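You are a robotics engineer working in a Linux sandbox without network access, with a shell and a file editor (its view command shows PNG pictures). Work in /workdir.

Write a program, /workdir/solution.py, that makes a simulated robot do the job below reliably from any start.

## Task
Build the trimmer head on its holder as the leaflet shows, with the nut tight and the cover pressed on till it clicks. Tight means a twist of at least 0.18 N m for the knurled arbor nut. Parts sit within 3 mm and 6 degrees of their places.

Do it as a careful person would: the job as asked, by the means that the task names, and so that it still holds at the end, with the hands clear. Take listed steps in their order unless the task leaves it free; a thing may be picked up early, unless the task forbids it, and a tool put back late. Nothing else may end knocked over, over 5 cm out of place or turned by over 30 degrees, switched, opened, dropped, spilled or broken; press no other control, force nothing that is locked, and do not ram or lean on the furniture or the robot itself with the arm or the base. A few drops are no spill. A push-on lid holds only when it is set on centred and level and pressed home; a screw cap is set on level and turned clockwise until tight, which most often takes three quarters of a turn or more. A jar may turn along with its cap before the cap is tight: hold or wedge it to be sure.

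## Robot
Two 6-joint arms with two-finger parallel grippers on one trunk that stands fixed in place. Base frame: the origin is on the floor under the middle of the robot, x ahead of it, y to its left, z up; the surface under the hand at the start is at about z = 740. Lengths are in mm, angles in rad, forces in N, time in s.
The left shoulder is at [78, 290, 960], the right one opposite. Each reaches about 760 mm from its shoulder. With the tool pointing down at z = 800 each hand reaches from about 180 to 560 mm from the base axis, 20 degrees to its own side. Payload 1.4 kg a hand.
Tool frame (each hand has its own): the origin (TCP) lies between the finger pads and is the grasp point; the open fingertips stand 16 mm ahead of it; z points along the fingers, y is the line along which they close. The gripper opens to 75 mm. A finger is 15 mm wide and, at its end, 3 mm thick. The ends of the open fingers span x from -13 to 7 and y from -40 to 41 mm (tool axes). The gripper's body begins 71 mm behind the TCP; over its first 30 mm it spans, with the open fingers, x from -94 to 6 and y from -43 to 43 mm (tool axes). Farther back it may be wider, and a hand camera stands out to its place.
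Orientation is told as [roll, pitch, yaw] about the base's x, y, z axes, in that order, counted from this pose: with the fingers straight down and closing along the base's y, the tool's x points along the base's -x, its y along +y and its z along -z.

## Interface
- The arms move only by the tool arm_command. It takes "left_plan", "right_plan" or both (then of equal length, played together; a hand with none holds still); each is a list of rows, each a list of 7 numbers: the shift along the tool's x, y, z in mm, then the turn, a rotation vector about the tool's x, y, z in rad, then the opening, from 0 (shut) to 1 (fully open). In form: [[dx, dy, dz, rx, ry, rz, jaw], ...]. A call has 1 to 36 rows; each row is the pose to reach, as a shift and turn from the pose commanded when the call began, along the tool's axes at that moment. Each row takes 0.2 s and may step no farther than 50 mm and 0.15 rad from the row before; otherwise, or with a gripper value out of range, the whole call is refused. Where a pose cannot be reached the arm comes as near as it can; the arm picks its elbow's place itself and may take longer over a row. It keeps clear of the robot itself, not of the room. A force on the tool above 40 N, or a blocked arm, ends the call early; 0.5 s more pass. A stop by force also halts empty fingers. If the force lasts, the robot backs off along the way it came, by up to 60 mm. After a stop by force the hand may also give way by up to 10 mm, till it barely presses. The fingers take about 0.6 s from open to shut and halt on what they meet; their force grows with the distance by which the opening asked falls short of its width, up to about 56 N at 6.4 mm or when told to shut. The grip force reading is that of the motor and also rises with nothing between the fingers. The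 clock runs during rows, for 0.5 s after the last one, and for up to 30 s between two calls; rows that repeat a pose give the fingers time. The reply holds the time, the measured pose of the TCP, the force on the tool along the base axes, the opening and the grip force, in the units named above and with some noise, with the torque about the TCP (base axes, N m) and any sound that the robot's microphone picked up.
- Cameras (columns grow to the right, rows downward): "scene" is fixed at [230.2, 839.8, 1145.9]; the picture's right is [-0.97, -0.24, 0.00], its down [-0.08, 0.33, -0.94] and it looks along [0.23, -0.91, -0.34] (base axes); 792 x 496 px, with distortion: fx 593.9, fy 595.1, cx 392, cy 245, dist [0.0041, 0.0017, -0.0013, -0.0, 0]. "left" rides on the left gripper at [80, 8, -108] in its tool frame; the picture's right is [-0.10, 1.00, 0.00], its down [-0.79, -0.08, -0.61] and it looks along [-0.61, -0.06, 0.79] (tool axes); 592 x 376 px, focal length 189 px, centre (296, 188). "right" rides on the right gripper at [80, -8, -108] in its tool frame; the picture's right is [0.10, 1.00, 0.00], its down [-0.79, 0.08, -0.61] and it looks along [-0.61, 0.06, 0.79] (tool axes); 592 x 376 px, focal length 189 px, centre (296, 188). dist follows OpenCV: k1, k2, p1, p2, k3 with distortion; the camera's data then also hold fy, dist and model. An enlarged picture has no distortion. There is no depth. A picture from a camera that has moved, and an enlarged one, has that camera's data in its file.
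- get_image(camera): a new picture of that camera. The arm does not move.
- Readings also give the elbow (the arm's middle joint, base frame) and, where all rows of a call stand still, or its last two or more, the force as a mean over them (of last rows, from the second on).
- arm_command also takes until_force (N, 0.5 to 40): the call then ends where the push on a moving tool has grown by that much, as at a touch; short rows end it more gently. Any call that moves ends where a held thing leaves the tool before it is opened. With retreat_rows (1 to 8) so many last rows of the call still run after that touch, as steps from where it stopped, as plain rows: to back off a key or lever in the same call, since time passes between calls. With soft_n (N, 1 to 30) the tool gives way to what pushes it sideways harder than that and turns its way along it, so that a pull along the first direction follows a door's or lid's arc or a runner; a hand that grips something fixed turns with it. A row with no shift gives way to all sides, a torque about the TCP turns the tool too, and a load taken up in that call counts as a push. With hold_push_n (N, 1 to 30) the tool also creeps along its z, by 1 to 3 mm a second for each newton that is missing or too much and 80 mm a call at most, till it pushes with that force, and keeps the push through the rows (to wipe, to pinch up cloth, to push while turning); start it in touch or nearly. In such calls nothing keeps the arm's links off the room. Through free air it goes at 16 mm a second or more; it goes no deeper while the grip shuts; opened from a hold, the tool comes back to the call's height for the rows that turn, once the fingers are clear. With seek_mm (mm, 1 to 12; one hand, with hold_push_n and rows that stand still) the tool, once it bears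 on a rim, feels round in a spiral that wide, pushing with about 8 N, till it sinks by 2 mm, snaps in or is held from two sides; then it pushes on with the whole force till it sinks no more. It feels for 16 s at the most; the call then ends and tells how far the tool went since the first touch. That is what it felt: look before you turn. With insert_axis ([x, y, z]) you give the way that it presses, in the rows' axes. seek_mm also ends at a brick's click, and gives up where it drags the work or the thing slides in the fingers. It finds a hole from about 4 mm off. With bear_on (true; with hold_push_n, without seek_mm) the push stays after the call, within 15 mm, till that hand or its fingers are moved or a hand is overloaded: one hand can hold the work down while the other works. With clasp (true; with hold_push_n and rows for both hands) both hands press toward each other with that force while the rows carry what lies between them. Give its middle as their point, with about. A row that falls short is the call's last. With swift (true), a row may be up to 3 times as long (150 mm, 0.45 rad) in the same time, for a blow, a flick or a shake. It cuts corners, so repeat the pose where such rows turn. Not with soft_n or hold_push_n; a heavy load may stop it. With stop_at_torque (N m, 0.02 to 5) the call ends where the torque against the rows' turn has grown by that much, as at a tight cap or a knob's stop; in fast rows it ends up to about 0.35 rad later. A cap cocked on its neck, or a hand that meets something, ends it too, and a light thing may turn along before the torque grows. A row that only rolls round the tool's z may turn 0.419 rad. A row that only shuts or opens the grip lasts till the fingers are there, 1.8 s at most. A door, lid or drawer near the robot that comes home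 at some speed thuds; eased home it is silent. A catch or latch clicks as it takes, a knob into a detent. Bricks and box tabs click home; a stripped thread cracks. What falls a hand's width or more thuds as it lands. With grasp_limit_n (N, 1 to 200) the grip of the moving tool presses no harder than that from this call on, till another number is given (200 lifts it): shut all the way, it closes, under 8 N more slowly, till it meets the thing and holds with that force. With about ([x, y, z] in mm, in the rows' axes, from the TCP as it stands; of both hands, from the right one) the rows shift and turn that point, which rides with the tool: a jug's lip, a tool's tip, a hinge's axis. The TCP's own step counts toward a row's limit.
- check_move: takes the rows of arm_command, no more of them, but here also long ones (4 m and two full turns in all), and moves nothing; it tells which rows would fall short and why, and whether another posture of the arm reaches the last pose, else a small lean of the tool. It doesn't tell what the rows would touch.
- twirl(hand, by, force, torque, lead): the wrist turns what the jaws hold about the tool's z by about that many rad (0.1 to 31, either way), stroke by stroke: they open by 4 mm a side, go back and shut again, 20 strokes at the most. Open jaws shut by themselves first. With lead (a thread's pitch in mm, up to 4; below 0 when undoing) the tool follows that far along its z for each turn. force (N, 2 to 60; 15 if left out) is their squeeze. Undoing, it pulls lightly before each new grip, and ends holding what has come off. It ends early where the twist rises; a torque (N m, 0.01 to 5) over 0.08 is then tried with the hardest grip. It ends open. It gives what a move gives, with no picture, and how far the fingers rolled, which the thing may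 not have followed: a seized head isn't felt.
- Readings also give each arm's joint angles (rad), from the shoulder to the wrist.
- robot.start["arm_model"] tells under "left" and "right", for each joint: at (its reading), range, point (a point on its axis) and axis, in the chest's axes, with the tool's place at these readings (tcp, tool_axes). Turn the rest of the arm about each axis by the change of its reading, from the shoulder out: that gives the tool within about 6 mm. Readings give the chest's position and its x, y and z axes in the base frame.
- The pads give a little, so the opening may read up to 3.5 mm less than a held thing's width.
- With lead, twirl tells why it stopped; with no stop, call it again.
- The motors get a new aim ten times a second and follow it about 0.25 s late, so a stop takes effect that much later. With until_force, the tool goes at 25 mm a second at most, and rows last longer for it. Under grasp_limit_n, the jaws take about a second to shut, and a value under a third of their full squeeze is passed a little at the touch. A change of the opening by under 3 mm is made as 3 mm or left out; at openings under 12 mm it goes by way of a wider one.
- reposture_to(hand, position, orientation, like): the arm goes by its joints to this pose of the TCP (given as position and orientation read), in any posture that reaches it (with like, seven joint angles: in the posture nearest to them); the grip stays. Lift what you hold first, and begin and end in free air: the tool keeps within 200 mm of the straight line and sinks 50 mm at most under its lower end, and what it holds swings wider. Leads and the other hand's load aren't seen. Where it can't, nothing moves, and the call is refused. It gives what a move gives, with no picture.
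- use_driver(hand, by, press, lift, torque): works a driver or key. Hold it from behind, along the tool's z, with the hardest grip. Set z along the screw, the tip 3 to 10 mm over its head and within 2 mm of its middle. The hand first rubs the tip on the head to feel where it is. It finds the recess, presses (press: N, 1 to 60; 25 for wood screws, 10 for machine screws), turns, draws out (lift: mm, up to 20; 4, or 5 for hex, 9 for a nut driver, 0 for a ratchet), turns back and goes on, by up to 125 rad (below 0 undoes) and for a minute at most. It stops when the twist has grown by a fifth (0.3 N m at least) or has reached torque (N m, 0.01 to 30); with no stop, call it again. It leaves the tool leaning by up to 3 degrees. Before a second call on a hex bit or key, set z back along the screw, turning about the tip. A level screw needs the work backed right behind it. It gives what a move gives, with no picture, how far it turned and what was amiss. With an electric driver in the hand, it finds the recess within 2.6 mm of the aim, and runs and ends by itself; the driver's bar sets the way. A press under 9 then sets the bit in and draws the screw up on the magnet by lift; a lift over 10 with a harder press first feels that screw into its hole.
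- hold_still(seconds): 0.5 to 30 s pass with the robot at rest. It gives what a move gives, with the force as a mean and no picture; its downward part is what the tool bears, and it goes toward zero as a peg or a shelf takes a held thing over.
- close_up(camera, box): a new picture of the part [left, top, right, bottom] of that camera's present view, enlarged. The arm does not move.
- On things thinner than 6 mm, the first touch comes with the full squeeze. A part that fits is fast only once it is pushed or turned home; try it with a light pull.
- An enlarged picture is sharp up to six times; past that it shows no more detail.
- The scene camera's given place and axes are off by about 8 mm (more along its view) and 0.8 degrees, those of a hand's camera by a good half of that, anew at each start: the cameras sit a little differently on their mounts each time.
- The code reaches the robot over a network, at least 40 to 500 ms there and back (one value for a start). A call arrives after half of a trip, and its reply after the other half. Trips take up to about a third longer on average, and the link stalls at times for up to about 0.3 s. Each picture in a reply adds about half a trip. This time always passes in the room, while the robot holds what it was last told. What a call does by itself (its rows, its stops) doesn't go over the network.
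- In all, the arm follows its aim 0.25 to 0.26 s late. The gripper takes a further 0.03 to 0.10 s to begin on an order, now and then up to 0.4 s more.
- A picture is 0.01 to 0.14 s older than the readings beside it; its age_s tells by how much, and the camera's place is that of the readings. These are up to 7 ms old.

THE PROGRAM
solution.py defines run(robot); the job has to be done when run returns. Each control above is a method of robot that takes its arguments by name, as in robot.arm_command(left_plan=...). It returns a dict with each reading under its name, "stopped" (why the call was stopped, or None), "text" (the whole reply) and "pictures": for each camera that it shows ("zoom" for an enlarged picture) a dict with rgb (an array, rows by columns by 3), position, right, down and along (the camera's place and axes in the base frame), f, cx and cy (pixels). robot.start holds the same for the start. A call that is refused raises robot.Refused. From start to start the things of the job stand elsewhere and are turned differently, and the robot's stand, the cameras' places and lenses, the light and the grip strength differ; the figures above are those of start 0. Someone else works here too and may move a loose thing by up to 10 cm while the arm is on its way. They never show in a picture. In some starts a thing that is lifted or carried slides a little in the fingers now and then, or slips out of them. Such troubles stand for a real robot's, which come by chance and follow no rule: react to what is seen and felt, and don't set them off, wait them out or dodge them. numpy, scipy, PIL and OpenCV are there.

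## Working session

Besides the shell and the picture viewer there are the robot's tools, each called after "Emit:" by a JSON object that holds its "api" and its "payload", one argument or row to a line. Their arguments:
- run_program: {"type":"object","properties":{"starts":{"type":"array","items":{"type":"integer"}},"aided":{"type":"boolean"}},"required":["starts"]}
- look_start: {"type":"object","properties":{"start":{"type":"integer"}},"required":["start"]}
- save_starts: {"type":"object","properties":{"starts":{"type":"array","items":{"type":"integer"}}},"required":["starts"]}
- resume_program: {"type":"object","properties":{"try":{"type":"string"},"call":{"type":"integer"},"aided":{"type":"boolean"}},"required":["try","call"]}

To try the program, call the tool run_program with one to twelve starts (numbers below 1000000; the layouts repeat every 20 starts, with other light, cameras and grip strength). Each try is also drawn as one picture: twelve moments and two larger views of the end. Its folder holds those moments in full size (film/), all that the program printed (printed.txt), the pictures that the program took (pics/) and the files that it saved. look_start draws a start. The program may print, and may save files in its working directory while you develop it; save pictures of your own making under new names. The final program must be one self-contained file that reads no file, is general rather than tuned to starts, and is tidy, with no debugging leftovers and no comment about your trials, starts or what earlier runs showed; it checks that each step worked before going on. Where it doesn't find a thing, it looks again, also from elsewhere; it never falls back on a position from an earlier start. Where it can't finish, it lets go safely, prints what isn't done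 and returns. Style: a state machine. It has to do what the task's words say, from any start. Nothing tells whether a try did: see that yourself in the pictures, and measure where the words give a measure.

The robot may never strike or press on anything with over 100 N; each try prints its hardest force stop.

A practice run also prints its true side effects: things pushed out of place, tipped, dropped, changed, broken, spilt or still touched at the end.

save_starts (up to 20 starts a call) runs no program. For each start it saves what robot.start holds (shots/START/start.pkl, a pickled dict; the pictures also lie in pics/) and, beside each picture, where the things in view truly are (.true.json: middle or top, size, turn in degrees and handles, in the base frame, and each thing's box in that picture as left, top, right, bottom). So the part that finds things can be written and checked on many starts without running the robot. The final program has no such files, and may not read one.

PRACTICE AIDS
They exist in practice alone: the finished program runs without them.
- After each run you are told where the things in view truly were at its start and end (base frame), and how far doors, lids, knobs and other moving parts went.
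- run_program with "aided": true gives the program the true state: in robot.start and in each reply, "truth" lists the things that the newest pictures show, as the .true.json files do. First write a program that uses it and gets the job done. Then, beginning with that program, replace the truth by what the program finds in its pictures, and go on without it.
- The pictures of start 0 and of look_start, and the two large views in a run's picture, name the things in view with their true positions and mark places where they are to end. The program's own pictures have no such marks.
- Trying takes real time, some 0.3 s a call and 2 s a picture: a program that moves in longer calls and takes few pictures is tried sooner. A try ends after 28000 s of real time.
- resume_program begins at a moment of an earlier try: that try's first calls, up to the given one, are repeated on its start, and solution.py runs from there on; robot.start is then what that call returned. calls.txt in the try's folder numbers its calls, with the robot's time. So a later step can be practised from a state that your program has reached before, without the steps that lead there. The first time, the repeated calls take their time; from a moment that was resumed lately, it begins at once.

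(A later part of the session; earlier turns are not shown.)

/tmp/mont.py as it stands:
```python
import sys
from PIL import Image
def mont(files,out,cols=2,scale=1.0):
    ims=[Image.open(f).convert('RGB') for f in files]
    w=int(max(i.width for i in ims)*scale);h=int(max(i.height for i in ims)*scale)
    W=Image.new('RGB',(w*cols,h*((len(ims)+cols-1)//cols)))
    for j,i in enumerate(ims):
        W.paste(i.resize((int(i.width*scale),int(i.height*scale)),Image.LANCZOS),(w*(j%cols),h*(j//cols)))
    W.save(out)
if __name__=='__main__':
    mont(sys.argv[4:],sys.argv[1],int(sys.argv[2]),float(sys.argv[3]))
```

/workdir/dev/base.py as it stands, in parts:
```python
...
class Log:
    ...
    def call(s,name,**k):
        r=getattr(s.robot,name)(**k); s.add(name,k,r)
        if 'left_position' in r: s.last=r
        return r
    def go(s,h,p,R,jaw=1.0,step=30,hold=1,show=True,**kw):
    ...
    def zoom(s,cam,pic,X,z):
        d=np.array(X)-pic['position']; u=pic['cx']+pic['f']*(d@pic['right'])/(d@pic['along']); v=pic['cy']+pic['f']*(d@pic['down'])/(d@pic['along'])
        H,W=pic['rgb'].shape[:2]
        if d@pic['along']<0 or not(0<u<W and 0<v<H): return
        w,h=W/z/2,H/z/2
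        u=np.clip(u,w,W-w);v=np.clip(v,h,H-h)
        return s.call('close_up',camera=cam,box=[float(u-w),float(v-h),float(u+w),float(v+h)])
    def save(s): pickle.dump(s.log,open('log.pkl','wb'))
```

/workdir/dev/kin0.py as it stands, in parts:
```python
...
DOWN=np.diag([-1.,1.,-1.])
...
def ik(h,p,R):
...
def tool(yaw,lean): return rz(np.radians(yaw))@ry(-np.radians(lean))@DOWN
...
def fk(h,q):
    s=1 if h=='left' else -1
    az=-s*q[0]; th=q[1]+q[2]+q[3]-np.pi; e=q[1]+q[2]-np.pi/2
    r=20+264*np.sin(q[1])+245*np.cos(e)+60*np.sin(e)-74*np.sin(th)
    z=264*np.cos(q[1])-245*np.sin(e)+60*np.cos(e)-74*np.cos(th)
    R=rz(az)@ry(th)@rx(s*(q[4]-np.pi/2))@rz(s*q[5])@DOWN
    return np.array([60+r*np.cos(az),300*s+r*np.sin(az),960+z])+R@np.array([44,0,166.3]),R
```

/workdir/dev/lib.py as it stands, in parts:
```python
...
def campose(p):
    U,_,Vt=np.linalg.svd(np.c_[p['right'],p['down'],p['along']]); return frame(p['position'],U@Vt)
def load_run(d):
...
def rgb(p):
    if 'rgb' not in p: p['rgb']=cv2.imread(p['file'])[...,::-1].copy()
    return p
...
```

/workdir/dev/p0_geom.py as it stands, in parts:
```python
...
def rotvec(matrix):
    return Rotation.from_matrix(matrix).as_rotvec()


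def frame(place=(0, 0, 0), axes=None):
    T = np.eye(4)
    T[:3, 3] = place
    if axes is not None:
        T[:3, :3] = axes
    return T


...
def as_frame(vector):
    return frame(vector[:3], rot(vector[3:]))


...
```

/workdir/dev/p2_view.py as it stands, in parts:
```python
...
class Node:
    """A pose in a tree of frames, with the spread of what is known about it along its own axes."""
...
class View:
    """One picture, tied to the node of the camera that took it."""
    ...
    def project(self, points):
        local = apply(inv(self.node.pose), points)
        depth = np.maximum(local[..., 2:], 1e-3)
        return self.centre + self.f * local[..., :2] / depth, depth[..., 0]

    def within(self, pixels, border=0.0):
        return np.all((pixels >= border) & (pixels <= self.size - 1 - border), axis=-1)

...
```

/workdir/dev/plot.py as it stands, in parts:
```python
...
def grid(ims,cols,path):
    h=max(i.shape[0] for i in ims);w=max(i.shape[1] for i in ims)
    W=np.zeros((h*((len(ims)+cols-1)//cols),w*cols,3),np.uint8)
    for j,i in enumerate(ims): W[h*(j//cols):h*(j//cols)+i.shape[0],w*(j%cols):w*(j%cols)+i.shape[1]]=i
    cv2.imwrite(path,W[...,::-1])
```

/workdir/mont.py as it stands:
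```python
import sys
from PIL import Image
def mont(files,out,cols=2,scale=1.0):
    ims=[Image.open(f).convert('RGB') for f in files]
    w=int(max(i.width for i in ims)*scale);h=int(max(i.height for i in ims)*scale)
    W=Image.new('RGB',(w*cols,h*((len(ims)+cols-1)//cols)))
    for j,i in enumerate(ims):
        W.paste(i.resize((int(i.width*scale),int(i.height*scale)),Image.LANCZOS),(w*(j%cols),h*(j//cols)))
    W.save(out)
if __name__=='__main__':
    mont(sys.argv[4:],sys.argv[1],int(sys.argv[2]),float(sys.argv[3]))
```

View /tmp/a.png

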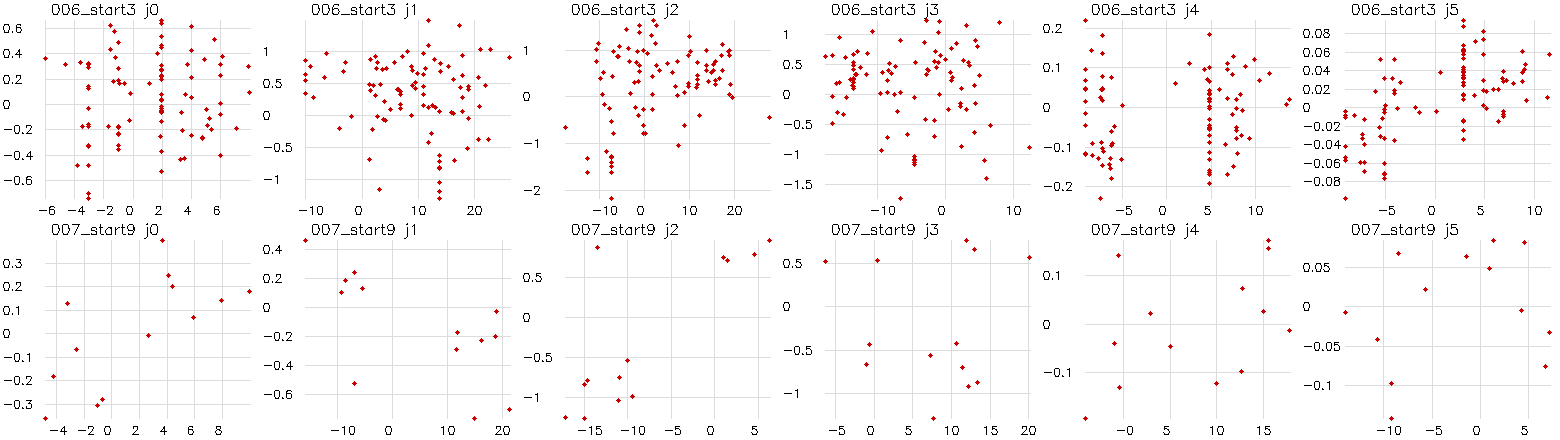

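```bash
cd /workdir/dev; python -c "
import json
for s in (1,8):
  print([(t['name'],t['centre']) for t in json.load(open(f'../shots/{s}/pics/000_scene.true.json'))['things']])"
cat > exp6.py <<'E'
def run(robot):
    L=Log(robot); h='right'
    R=tool(25,35); p=np.array([500,-90,800.])
    truth=[np.array(t['centre']) for t in robot.start['truth']]
    p=max((np.array([60+575*np.cos(a),-300+575*np.sin(a),800]) for a in np.radians(np.arange(-14,22,2))),key=lambda p:min(np.linalg.norm((p-t)[:2]) for t in truth))
    R=tool(np.degrees(np.arctan2(p[1]+300,p[0]-60)),35); print(p)
    L.call('reposture_to',hand=h,position=(p+[0,0,80]).tolist(),orientation=Rot.from_matrix(R@DOWN).as_euler('xyz').tolist()); L.cmd[h]=(p+[0,0,80],R)
    L.go(h,p,R,jaw=0.0,hold=5,show=False)
    for k in range(40):
        r=L.go(h,p-[0,0,4*k],R,jaw=0.0,hold=3,show=False)
        if r is None or r['stopped'] or r[h+'_wrist_force'][2]>28: break
    print(k,r['text'][:300])
    for j in range(k,-1,-3): L.go(h,p-[0,0,4*j],R,jaw=0.0,hold=3,show=False)
    r=L.go(h,p-[0,0,100],R,jaw=0,step=5,hold=0,until_force=8,show=False); print(r['text'][:400])
    for k in range(3):
        r=L.call('arm_command',right_plan=[[0,0,0,0,0,0,0]]*3); print(r[h+'_position'],r[h+'_wrist_force'])
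    r=L.call('arm_command',right_plan=[list(R.T@[0,0,30.])+[0,0,0,0]]*4); print(r[h+'_position'],r[h+'_wrist_force'])
    L.save()
E
cat kin0.py base.py exp6.py > ../solution.py
```

```text
[('guard cup', [358.0, 84.0, 746.0]), ('spool housing', [411.0, 304.0, 759.0]), ('line eyelet', [471.0, 197.0, 751.0]), ('line eyelet', [584.0, 145.0, 751.0]), ('spool spring', [421.0, -19.0, 752.0]), ('wound spool', [466.0, -265.0, 771.0]), ('knurled arbor nut', [440.0, -165.0, 751.0]), ('spool cover', [673.0, -280.0, 750.0])]
[('guard cup', [347.0, 98.0, 746.0]), ('spool housing', [401.0, 288.0, 759.0]), ('line eyelet', [463.0, 178.0, 751.0]), ('line eyelet', [531.0, 168.0, 751.0]), ('spool spring', [454.0, -80.0, 752.0]), ('wound spool', [437.0, -281.0, 771.0]), ('knurled arbor nut', [394.0, -84.0, 751.0]), ('spool cover', [602.0, -321.0, 750.0])]
```

Emit:
{"api": "run_program", "payload": {
  "starts": [1],
  "aided": true
}}

```text
start 1: the program ran to its end; ended at 68 s after 47 calls; force stops 0; side effects: none; picture: runs/009_start1/film.png
truly, at the start (base frame, mm): guard cup middle [358.0, 84.0, 746.0], turned -53.0 degrees; spool housing middle [411.0, 304.0, 759.0], turned -51.0 degrees; line eyelet middle [471.0, 197.0, 751.0], turned -100.0 degrees; line eyelet middle [584.0, 145.0, 751.0], turned -64.0 degrees; spool spring middle [421.0, -19.0, 752.0], turned -71.0 degrees; wound spool middle [466.0, -265.0, 771.0], turned -100.0 degrees; knurled arbor nut middle [440.0, -165.0, 751.0], turned -115.0 degrees; spool cover middle [673.0, -280.0, 750.0], turned -126.0 degrees
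truly, at the end (base frame, mm): guard cup middle [358.0, 84.0, 746.0], turned -53.0 degrees; spool housing middle [411.0, 304.0, 759.0], turned -51.0 degrees; line eyelet middle [471.0, 197.0, 751.0], turned -100.0 degrees; line eyelet middle [584.0, 145.0, 751.0], turned -64.0 degrees; spool spring middle [421.0, -19.0, 752.0], turned -71.0 degrees; wound spool middle [466.0, -265.0, 771.0], turned -100.0 degrees; knurled arbor nut middle [440.0, -165.0, 751.0], turned -115.0 degrees; spool cover middle [673.0, -280.0, 750.0], turned -126.0 degrees; leaflet middle [789.0, 68.0, 873.0], turned -99.0 degrees
[ 600.32325695 -103.33841759  800.        ]
29 clock: 45.6
left_position: [312.2, 118.7, 984.1]
left_orientation: [0.003, -0.005, -0.007]
left_wrist_force: [-1.1, 0.3, 0.4]
left_mean force: [-0.01, -0.06, -0.1]
left_torque: [0.01, 0.0, -0.03]
left_finger_gap: 75.0
left_grip_force: 0.1
left_joint angles: [0.553, 0.288, 0.0, 1.478, 1.374, 1.578, 0
clock: 62.8
left_position: [312.2, 118.7, 984.1]
left_orientation: [0.003, -0.005, -0.007]
left_wrist_force: [-0.7, 0.1, 0.0]
left_torque: [-0.04, -0.02, -0.02]
left_finger_gap: 75.0
left_grip_force: 0.1
left_joint angles: [0.553, 0.288, 0.0, 1.478, 1.374, 1.578, 0.546]
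left_elbow: [141.2, 250.0, 1213.0]
right_position: [604.4, -103.0, 765.3]
right_orientation: [0.004, -0.619, 0.342]
right_wrist_f
[604.4, -103.0, 765.4] [-0.8, 0.8, 1.3]
[604.4, -103.0, 765.4] [-1.0, 0.0, 1.2]
[604.4, -103.0, 765.4] [-0.8, 0.0, 1.3]
[597.9, -106.2, 778.0] [0.0, 0.8, -1.5]
```

```bash
cd /workdir/dev; cat > t12.py <<'E'
from lib import *
import kin0 as K
def jac(h,q):
    p,R=K.fk(h,q); J=[]
    for i in range(6):
        d=np.zeros(6);d[i]=1e-6; p2,R2=K.fk(h,q+d); J.append(np.r_[(p2-p)/1e3,rotvec(R2@R.T)]/1e-6)
    return np.array(J).T
log=pickle.load(open('../runs/009_start1/log.pkl','rb')); h='right'
for i,(name,kw,r,_) in enumerate(log[1:]):
    if name=='reposture_to': cmd=frame(kw['position'],Rotation.from_euler('xyz',kw['orientation']).as_matrix()@DOWN)
    else: cmd=cmd@as_frame(np.array(kw[h+'_plan'][-1][:6]))
    q=np.array(r[h+'_joint angles'])[[0,1,3,4,5,6]]; qc=K.ik(h,cmd[:3,3],cmd[:3,:3])
    F=r.get(h+'_mean force',r[h+'_wrist_force'])
    if i%2==0 or i>38: print(i,'%.0f'%cmd[2,3],r[h+'_position'],np.round((qc-q)*1e3).astype(int),F,r[h+'_torque'],(-jac(h,q).T@np.r_[F,r[h+'_torque']])[1:4],r['stopped'])
print([l for l in log[-5][2]['text'].split('\n') if not l.startswith(('left','right_','chest'))])
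E
python t12.py
```

```text
0 880 [595.1, -104.8, 878.4] [  2  10 -20  -5   2  -7] [-1.1, -0.1, -0.3] [-0.01, 0.05, -0.02] [-0.3  -0.43 -0.32] None
2 800 [601.6, -103.3, 810.8] [  2  21   3 -13   0  -5] [0.62, 0.18, 1.02] [0.01, 0.02, 0.0] [0.65 0.53 0.23] None
4 792 [601.9, -103.2, 802.2] [  2  18   5 -14   0  -5] [0.64, 0.15, 0.89] [0.01, 0.02, 0.0] [0.58 0.49 0.22] None
6 784 [602.0, -103.5, 792.3] [  2  11  12 -20   0  -5] [-1.5, -0.52, 0.8] [-0.01, 0.02, -0.04] [ 0.16 -0.25 -0.29] None
8 776 [603.5, -102.7, 785.6] [  2  11  15 -18   0  -5] [0.48, 0.08, 1.1] [-0.02, 0.01, -0.01] [0.68 0.51 0.2 ] None
10 768 [603.4, -102.3, 777.6] [  0  12  15 -17   0  -5] [0.21, -0.38, 0.73] [0.0, 0.01, -0.03] [0.41 0.26 0.08] None
12 760 [602.7, -102.2, 769.7] [  0  14  10 -13   0  -5] [0.29, 0.01, 0.95] [-0.01, 0.02, 0.03] [0.56 0.38 0.14] None
14 752 [602.3, -103.2, 764.5] [  2  21  12 -27   0  -5] [-2.11, -0.83, 3.0] [-0.02, 0.05, 0.0] [ 1.18  0.19 -0.25] None
16 744 [602.6, -103.7, 763.9] [  2  38  14 -46   0  -5] [-3.66, -1.17, 5.44] [-0.01, 0.06, -0.03] [ 2.22  0.47 -0.35] None
18 736 [602.2, -103.1, 763.0] [  2  53  12 -60   0  -5] [-7.03, -2.68, 9.17] [-0.02, 0.11, -0.03] [ 3.52  0.42 -0.83] None
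20 728 [602.0, -103.0, 762.1] [  0  69  11 -78   0  -5] [-9.66, -3.79, 11.96] [0.02, 0.1, -0.01] [ 4.52  0.4  -1.16] None
22 720 [602.2, -102.7, 761.4] [  0  87  11 -94   0  -5] [-12.58, -5.13, 16.1] [-0.05, 0.16, 0.0] [ 6.11  0.63 -1.53] None
24 712 [602.3, -102.9, 760.9] [   0   99   18 -118    0   -5] [-14.09, -5.44, 18.84] [-0.03, 0.2, 0.01] [ 7.29  0.99 -1.64] None
26 704 [602.6, -102.6, 760.2] [   0  111   30 -150    0   -5] [-14.69, -5.47, 21.75] [-0.07, 0.23, -0.02] [ 8.76  1.72 -1.56] None
28 696 [602.9, -102.8, 759.5] [   2  126   33 -171    0   -5] [-16.59, -5.97, 25.01] [-0.08, 0.24, 0.0] [10.16  2.12 -1.71] None
30 688 [603.1, -103.2, 758.6] [   2  143   30 -188    0   -5] [-19.39, -6.78, 27.99] [-0.09, 0.28, -0.04] [11.17  2.07 -2.13] None
32 684 [603.0, -102.8, 758.2] [   0  149   37 -204    0   -5] [-18.87, -6.71, 28.95] [-0.09, 0.31, -0.01] [11.79  2.55 -1.98] None
34 708 [603.1, -102.9, 760.5] [   2   95   51 -163    0   -5] [-8.12, -2.56, 20.54] [-0.1, 0.35, -0.02] [ 9.4   3.57 -0.26] None
36 732 [603.0, -103.5, 762.7] [  2  50  40 -96   0  -3] [-2.83, -0.62, 12.45] [-0.07, 0.23, -0.03] [6.14 2.91 0.37] None
38 756 [602.8, -102.9, 764.8] [  0   3  33 -42   0  -3] [1.46, 0.91, 5.01] [-0.01, 0.09, -0.04] [3.03 2.12 0.79] None
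39 768 [602.9, -103.3, 765.5] [  2 -19  28 -17   0  -3] [2.01, 0.95, 0.77] [-0.03, 0.02, -0.01] [0.83 0.95 0.54] None
40 780 [600.9, -103.9, 770.8] [  2 -27  19  -2   0  -3] [3.48, 1.1, -1.21] [0.05, -0.01, -0.01] [0.04 0.82 0.72] None
41 792 [599.2, -105.2, 782.3] [  2 -22   9  -4   0  -3] [0.9, 0.35, -1.07] [0.0, -0.02, -0.04] [-0.4  -0.03  0.13] None
42 700 [604.4, -103.0, 765.3] [   2  136   10 -140    0   -5] [-0.5, 0.1, 1.2] [-0.04, 0.06, -0.03] [ 0.52  0.18 -0.04] stopped in row 12 (right hand): the force on the tool changed by as much as was asked; the commanded pose now lies on the row's line, as far along as the tool got
43 700 [604.4, -103.0, 765.4] [   2  136   10 -140    0   -5] [-0.45, 0.18, 1.39] [-0.04, 0.03, -0.01] [0.66 0.3  0.02] None
44 700 [604.4, -103.0, 765.4] [   2  136   10 -140    0   -5] [-0.45, 0.25, 1.48] [-0.03, 0.02, -0.03] [0.73 0.35 0.05] None
45 700 [604.4, -103.0, 765.4] [   2  136   10 -140    0   -5] [-0.58, 0.16, 1.27] [-0.04, 0.05, -0.02] [ 0.55  0.2  -0.04] None
46 730 [597.9, -106.2, 778.0] [   3   97   28 -144    0   -3] [0.18, 0.06, -1.62] [-0.01, -0.01, 0.01] [-0.85 -0.47 -0.11] None
['clock: 62.8', "right joints allow a turn about the tool's z of: [2.094, -2.094]", "stopped in row 12 (right hand): the force on the tool changed by as much as was asked; the commanded pose now lies on the row's line, as far along as the tool got"]
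```

```bash
cd /workdir/dev; cat > exp7.py <<'E'
def run(robot):
    L=Log(robot)
    sc=robot.start['pictures']['scene']
    for h,sg in (('left',1),('right',-1)):
        p,R=np.array([400,300.*sg,1200]),tool(0,70)
        L.call('reposture_to',hand=h,position=p.tolist(),orientation=Rot.from_matrix(R@DOWN).as_euler('xyz').tolist(),like=[0,-0.36,0,1.7,0.58,1.57,0]); L.cmd[h]=(p,R)
    L.call('get_image',camera='scene')
    for y in (-280,0,280): L.zoom('scene',sc,[520,y,760],1.6)
    for h,sg in (('left',1),('right',-1)):
        L.go(h,[450,200*sg,1000],tool(-15*sg,35),show=False)
        L.go(h,[500,170*sg,900],tool(-10*sg,20),show=False)
        L.call('get_image',camera=h)
        L.call('close_up',camera=h,box=[148,0,444,188])
        L.go(h,[450,200*sg,1000],tool(-15*sg,35),show=False)
        L.go(h,[400,300*sg,1200],tool(0,70),show=False)
    L.save()
E
cat kin0.py base.py exp7.py > ../solution.py
cat > t13.py <<'E'
from lib import *
ims=[]
for d in ['004_start3','004_start14','004_start16']:
    log=load_run('../runs/'+d); X=[t['centre'] for t in log[0][2]['truth'] if t['name']=='spool spring'][0]
    for name,kw,r,pics in log:
        if name=='close_up' and kw['camera']=='right':
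            p=pics['zoom']; v=View(rgb(p),Node(campose(p))); px,z=v.project(np.array(X))
            if v.within(px,80) and z<260 and p['f']>700: ims.append(v.rgb[::-1,::-1].copy())
grid(ims[:3],3,'/tmp/a.png')
E
python t13.py
```

```text
(no output)
```

View /tmp/a.png

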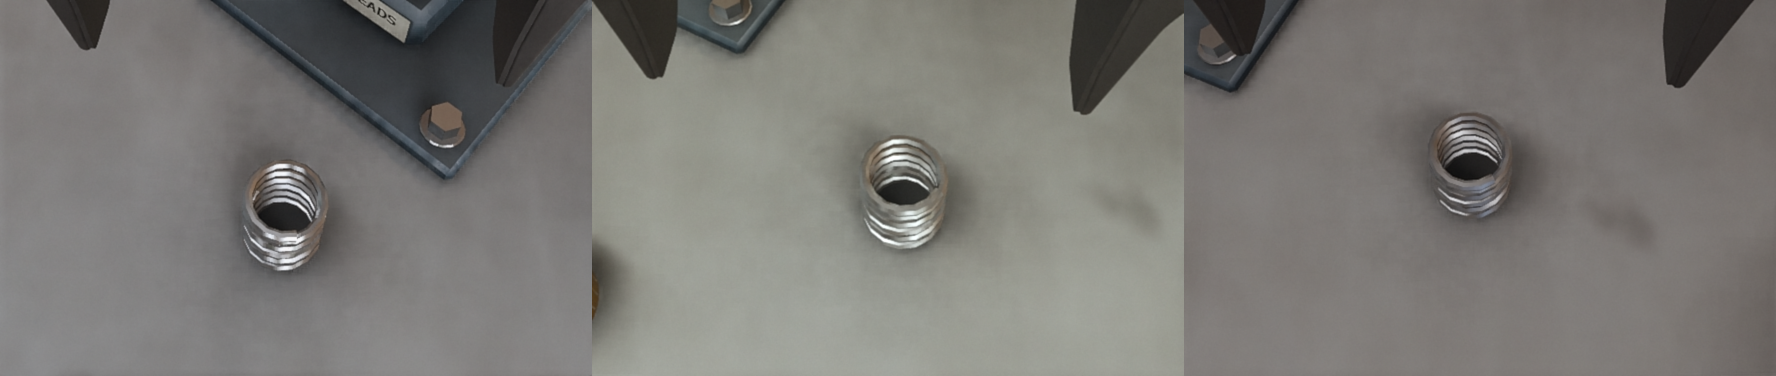

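Emit:
{"api": "run_program", "payload": {
  "starts": [20,22,25,26,27,30,31,33,35,37],
  "aided": true
}}

```text
start 20: the program ran to its end; ended at 22 s after 18 calls; force stops 0; side effects: none; picture: runs/010_start20/film.png
truly, at the start (base frame, mm): guard cup middle [448.0, 108.0, 746.0], turned -91.0 degrees; spool housing middle [482.0, 333.0, 759.0], turned -50.0 degrees; line eyelet middle [545.0, 173.0, 751.0], turned -68.0 degrees; line eyelet middle [665.0, 86.0, 751.0], turned -74.0 degrees; spool spring middle [521.0, -133.0, 752.0], turned -92.0 degrees; wound spool middle [449.0, -283.0, 771.0], turned -116.0 degrees; knurled arbor nut middle [415.0, -178.0, 751.0], turned -53.0 degrees; spool cover middle [615.0, -283.0, 750.0], turned -111.0 degrees
truly, at the end (base frame, mm): guard cup middle [448.0, 108.0, 746.0], turned -91.0 degrees; spool housing middle [482.0, 333.0, 759.0], turned -50.0 degrees; line eyelet middle [545.0, 173.0, 751.0], turned -68.0 degrees; line eyelet middle [665.0, 86.0, 751.0], turned -74.0 degrees; spool spring middle [521.0, -133.0, 752.0], turned -92.0 degrees; wound spool middle [449.0, -283.0, 771.0], turned -116.0 degrees; knurled arbor nut middle [415.0, -178.0, 751.0], turned -53.0 degrees; spool cover middle [615.0, -283.0, 750.0], turned -111.0 degrees

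start 22: the program ran to its end; ended at 21 s after 18 calls; force stops 0; side effects: none; picture: runs/010_start22/film.png
truly, at the start (base frame, mm): guard cup middle [407.0, 183.0, 746.0], turned -107.0 degrees; spool housing middle [433.0, 313.0, 759.0], turned -100.0 degrees; line eyelet middle [575.0, 210.0, 751.0], turned -106.0 degrees; line eyelet middle [551.0, 107.0, 751.0], turned -101.0 degrees; spool spring middle [527.0, -137.0, 752.0], turned -84.0 degrees; wound spool middle [404.0, -234.0, 771.0], turned -83.0 degrees; knurled arbor nut middle [378.0, -30.0, 751.0], turned -106.0 degrees; spool cover middle [555.0, -314.0, 750.0], turned -99.0 degrees
truly, at the end (base frame, mm): guard cup middle [407.0, 183.0, 746.0], turned -107.0 degrees; spool housing middle [433.0, 313.0, 759.0], turned -100.0 degrees; line eyelet middle [575.0, 210.0, 751.0], turned -106.0 degrees; line eyelet middle [551.0, 107.0, 751.0], turned -101.0 degrees; spool spring middle [527.0, -137.0, 752.0], turned -84.0 degrees; wound spool middle [404.0, -234.0, 771.0], turned -83.0 degrees; knurled arbor nut middle [378.0, -30.0, 751.0], turned -106.0 degrees; spool cover middle [555.0, -314.0, 750.0], turned -99.0 degrees

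start 25: the program ran to its end; ended at 20 s after 18 calls; force stops 0; side effects: none; picture: runs/010_start25/film.png
truly, at the start (base frame, mm): guard cup middle [374.0, 24.0, 746.0], turned -107.0 degrees; spool housing middle [599.0, 334.0, 759.0], turned -103.0 degrees; line eyelet middle [616.0, 210.0, 751.0], turned -93.0 degrees; line eyelet middle [456.0, 130.0, 751.0], turned -91.0 degrees; spool spring middle [514.0, -123.0, 752.0], turned -92.0 degrees; wound spool middle [411.0, -238.0, 771.0], turned -81.0 degrees; knurled arbor nut middle [468.0, -107.0, 751.0], turned -55.0 degrees; spool cover middle [565.0, -266.0, 750.0], turned -90.0 degrees
truly, at the end (base frame, mm): guard cup middle [374.0, 24.0, 746.0], turned -107.0 degrees; spool housing middle [599.0, 334.0, 759.0], turned -103.0 degrees; line eyelet middle [616.0, 210.0, 751.0], turned -93.0 degrees; line eyelet middle [456.0, 130.0, 751.0], turned -91.0 degrees; spool spring middle [514.0, -123.0, 752.0], turned -92.0 degrees; wound spool middle [411.0, -238.0, 771.0], turned -81.0 degrees; knurled arbor nut middle [468.0, -107.0, 751.0], turned -55.0 degrees; spool cover middle [565.0, -266.0, 750.0], turned -90.0 degrees

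start 26: the program ran to its end; ended at 21 s after 18 calls; force stops 0; side effects: none; picture: runs/010_start26/film.png
truly, at the start (base frame, mm): guard cup middle [358.0, 92.0, 746.0], turned -68.0 degrees; spool housing middle [486.0, 329.0, 759.0], turned -114.0 degrees; line eyelet middle [582.0, 209.0, 751.0], turned -63.0 degrees; line eyelet middle [449.0, 121.0, 751.0], turned -56.0 degrees; spool spring middle [437.0, -14.0, 752.0], turned -90.0 degrees; wound spool middle [414.0, -276.0, 771.0], turned -84.0 degrees; knurled arbor nut middle [333.0, -24.0, 751.0], turned -130.0 degrees; spool cover middle [648.0, -232.0, 750.0], turned -116.0 degrees
truly, at the end (base frame, mm): guard cup middle [358.0, 92.0, 746.0], turned -68.0 degrees; spool housing middle [486.0, 329.0, 759.0], turned -114.0 degrees; line eyelet middle [582.0, 209.0, 751.0], turned -63.0 degrees; line eyelet middle [449.0, 121.0, 751.0], turned -56.0 degrees; spool spring middle [437.0, -14.0, 752.0], turned -90.0 degrees; wound spool middle [414.0, -276.0, 771.0], turned -84.0 degrees; knurled arbor nut middle [333.0, -24.0, 751.0], turned -130.0 degrees; spool cover middle [648.0, -232.0, 750.0], turned -116.0 degrees

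start 27: the program ran to its end; ended at 21 s after 18 calls; force stops 0; side effects: none; picture: runs/010_start27/film.png
truly, at the start (base frame, mm): guard cup middle [473.0, 126.0, 746.0], turned -117.0 degrees; spool housing middle [584.0, 273.0, 759.0], turned -100.0 degrees; line eyelet middle [512.0, 194.0, 751.0], turned -65.0 degrees; line eyelet middle [596.0, 139.0, 751.0], turned -58.0 degrees; spool spring middle [495.0, -137.0, 752.0], turned -113.0 degrees; wound spool middle [428.0, -227.0, 771.0], turned -93.0 degrees; knurled arbor nut middle [413.0, -108.0, 751.0], turned -122.0 degrees; spool cover middle [600.0, -324.0, 750.0], turned -76.0 degrees
truly, at the end (base frame, mm): guard cup middle [473.0, 126.0, 746.0], turned -117.0 degrees; spool housing middle [584.0, 273.0, 759.0], turned -100.0 degrees; line eyelet middle [512.0, 194.0, 751.0], turned -65.0 degrees; line eyelet middle [596.0, 139.0, 751.0], turned -58.0 degrees; spool spring middle [495.0, -137.0, 752.0], turned -113.0 degrees; wound spool middle [428.0, -227.0, 771.0], turned -93.0 degrees; knurled arbor nut middle [413.0, -108.0, 751.0], turned -122.0 degrees; spool cover middle [600.0, -324.0, 750.0], turned -76.0 degrees

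start 30: the program ran to its end; ended at 20 s after 18 calls; force stops 0; side effects: none; picture: runs/010_start30/film.png
truly, at the start (base frame, mm): guard cup middle [343.0, 104.0, 746.0], turned -116.0 degrees; spool housing middle [380.0, 270.0, 759.0], turned -67.0 degrees; line eyelet middle [516.0, 155.0, 751.0], turned -61.0 degrees; line eyelet middle [463.0, 14.0, 751.0], turned -114.0 degrees; spool spring middle [527.0, -124.0, 752.0], turned -104.0 degrees; wound spool middle [446.0, -289.0, 771.0], turned -113.0 degrees; knurled arbor nut middle [444.0, -149.0, 751.0], turned -63.0 degrees; spool cover middle [584.0, -290.0, 750.0], turned -85.0 degrees
truly, at the end (base frame, mm): guard cup middle [343.0, 104.0, 746.0], turned -116.0 degrees; spool housing middle [380.0, 270.0, 759.0], turned -67.0 degrees; line eyelet middle [516.0, 155.0, 751.0], turned -61.0 degrees; line eyelet middle [463.0, 14.0, 751.0], turned -114.0 degrees; spool spring middle [527.0, -124.0, 752.0], turned -104.0 degrees; wound spool middle [446.0, -289.0, 771.0], turned -113.0 degrees; knurled arbor nut middle [444.0, -149.0, 751.0], turned -63.0 degrees; spool cover middle [584.0, -290.0, 750.0], turned -85.0 degrees

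start 31: the program ran to its end; ended at 20 s after 18 calls; force stops 0; side effects: none; picture: runs/010_start31/film.png
truly, at the start (base frame, mm): guard cup middle [372.0, 78.0, 746.0], turned -73.0 degrees; spool housing middle [441.0, 199.0, 759.0], turned -42.0 degrees; line eyelet middle [457.0, 96.0, 751.0], turned -101.0 degrees; line eyelet middle [560.0, 163.0, 751.0], turned -76.0 degrees; spool spring middle [598.0, -172.0, 752.0], turned -117.0 degrees; wound spool middle [441.0, -261.0, 771.0], turned -65.0 degrees; knurled arbor nut middle [342.0, -50.0, 751.0], turned -108.0 degrees; spool cover middle [704.0, -285.0, 750.0], turned -102.0 degrees
truly, at the end (base frame, mm): guard cup middle [372.0, 78.0, 746.0], turned -73.0 degrees; spool housing middle [441.0, 199.0, 759.0], turned -42.0 degrees; line eyelet middle [457.0, 96.0, 751.0], turned -101.0 degrees; line eyelet middle [560.0, 163.0, 751.0], turned -76.0 degrees; spool spring middle [598.0, -172.0, 752.0], turned -117.0 degrees; wound spool middle [441.0, -261.0, 771.0], turned -65.0 degrees; knurled arbor nut middle [342.0, -50.0, 751.0], turned -108.0 degrees; spool cover middle [704.0, -285.0, 750.0], turned -102.0 degrees

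start 33: the program ran to its end; ended at 23 s after 18 calls; force stops 0; side effects: none; picture: runs/010_start33/film.png
truly, at the start (base frame, mm): guard cup middle [471.0, 180.0, 746.0], turned -96.0 degrees; spool housing middle [428.0, 303.0, 759.0], turned -113.0 degrees; line eyelet middle [455.0, 48.0, 751.0], turned -100.0 degrees; line eyelet middle [612.0, 107.0, 751.0], turned -97.0 degrees; spool spring middle [542.0, -175.0, 752.0], turned -55.0 degrees; wound spool middle [468.0, -269.0, 771.0], turned -87.0 degrees; knurled arbor nut middle [459.0, -51.0, 751.0], turned -72.0 degrees; spool cover middle [608.0, -303.0, 750.0], turned -119.0 degrees
truly, at the end (base frame, mm): guard cup middle [471.0, 180.0, 746.0], turned -96.0 degrees; spool housing middle [428.0, 303.0, 759.0], turned -113.0 degrees; line eyelet middle [455.0, 48.0, 751.0], turned -100.0 degrees; line eyelet middle [612.0, 107.0, 751.0], turned -97.0 degrees; spool spring middle [542.0, -175.0, 752.0], turned -55.0 degrees; wound spool middle [468.0, -269.0, 771.0], turned -87.0 degrees; knurled arbor nut middle [459.0, -51.0, 751.0], turned -72.0 degrees; spool cover middle [608.0, -303.0, 750.0], turned -119.0 degrees

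start 35: the program ran to its end; ended at 19 s after 18 calls; force stops 0; side effects: none; picture: runs/010_start35/film.png
truly, at the start (base frame, mm): guard cup middle [471.0, 155.0, 746.0], turned -63.0 degrees; spool housing middle [528.0, 281.0, 759.0], turned -49.0 degrees; line eyelet middle [633.0, 74.0, 751.0], turned -76.0 degrees; line eyelet middle [457.0, 47.0, 751.0], turned -124.0 degrees; spool spring middle [403.0, -60.0, 752.0], turned -52.0 degrees; wound spool middle [404.0, -249.0, 771.0], turned -52.0 degrees; knurled arbor nut middle [475.0, -124.0, 751.0], turned -87.0 degrees; spool cover middle [559.0, -286.0, 750.0], turned -78.0 degrees
truly, at the end (base frame, mm): guard cup middle [471.0, 155.0, 746.0], turned -63.0 degrees; spool housing middle [528.0, 281.0, 759.0], turned -49.0 degrees; line eyelet middle [633.0, 74.0, 751.0], turned -76.0 degrees; line eyelet middle [457.0, 47.0, 751.0], turned -124.0 degrees; spool spring middle [403.0, -60.0, 752.0], turned -52.0 degrees; wound spool middle [404.0, -249.0, 771.0], turned -52.0 degrees; knurled arbor nut middle [475.0, -124.0, 751.0], turned -87.0 degrees; spool cover middle [559.0, -286.0, 750.0], turned -78.0 degrees

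start 37: the program ran to its end; ended at 19 s after 18 calls; force stops 0; side effects: none; picture: runs/010_start37/film.png
truly, at the start (base frame, mm): guard cup middle [458.0, 147.0, 746.0], turned -72.0 degrees; spool housing middle [503.0, 304.0, 759.0], turned -50.0 degrees; line eyelet middle [431.0, 85.0, 751.0], turned -41.0 degrees; line eyelet middle [574.0, 122.0, 751.0], turned -79.0 degrees; spool spring middle [569.0, -116.0, 752.0], turned -99.0 degrees; wound spool middle [439.0, -229.0, 771.0], turned -125.0 degrees; knurled arbor nut middle [459.0, -124.0, 751.0], turned -101.0 degrees; spool cover middle [591.0, -338.0, 750.0], turned -107.0 degrees
truly, at the end (base frame, mm): guard cup middle [458.0, 147.0, 746.0], turned -72.0 degrees; spool housing middle [503.0, 304.0, 759.0], turned -50.0 degrees; line eyelet middle [431.0, 85.0, 751.0], turned -41.0 degrees; line eyelet middle [574.0, 122.0, 751.0], turned -79.0 degrees; spool spring middle [569.0, -116.0, 752.0], turned -99.0 degrees; wound spool middle [439.0, -229.0, 771.0], turned -125.0 degrees; knurled arbor nut middle [459.0, -124.0, 751.0], turned -101.0 degrees; spool cover middle [591.0, -338.0, 750.0], turned -107.0 degrees
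```

```bash
cd /workdir; python mont.py /tmp/a.png 4 0.55 runs/010_start*/pics/003_scene.png runs/010_start2{0,2}/pics/*_left.png 2>&1 | tail -1; ls runs/010_start20/pics | grep png; python mont.py /tmp/a.png 4 0.55 runs/010_start*/pics/003_scene.png runs/010_start2{0,2}/pics/009_left.png
```

```text
000_left.png
000_right.png
000_scene.png
003_scene.png
004_zoom.png
005_zoom.png
006_zoom.png
010_left.png
011_zoom.png
017_right.png
018_zoom.pngTraceback (most recent call last):
  File "/workdir/mont.py", line 11, in <module>
    mont(sys.argv[4:],sys.argv[1],int(sys.argv[2]),float(sys.argv[3]))
    ~~~~^^^^^^^^^^^^^^^^^^^^^^^^^^^^^^^^^^^^^^^^^^^^^^^^^^^^^^^^^^^^^^
  File "/workdir/mont.py", line 4, in mont
    ims=[Image.open(f).convert('RGB') for f in files]
         ~~~~~~~~~~^^^
    fp = builtins.open(filename, "rb")
FileNotFoundError: [Errno 2] No such file or directory: 'runs/010_start20/pics/009_left.png'
```

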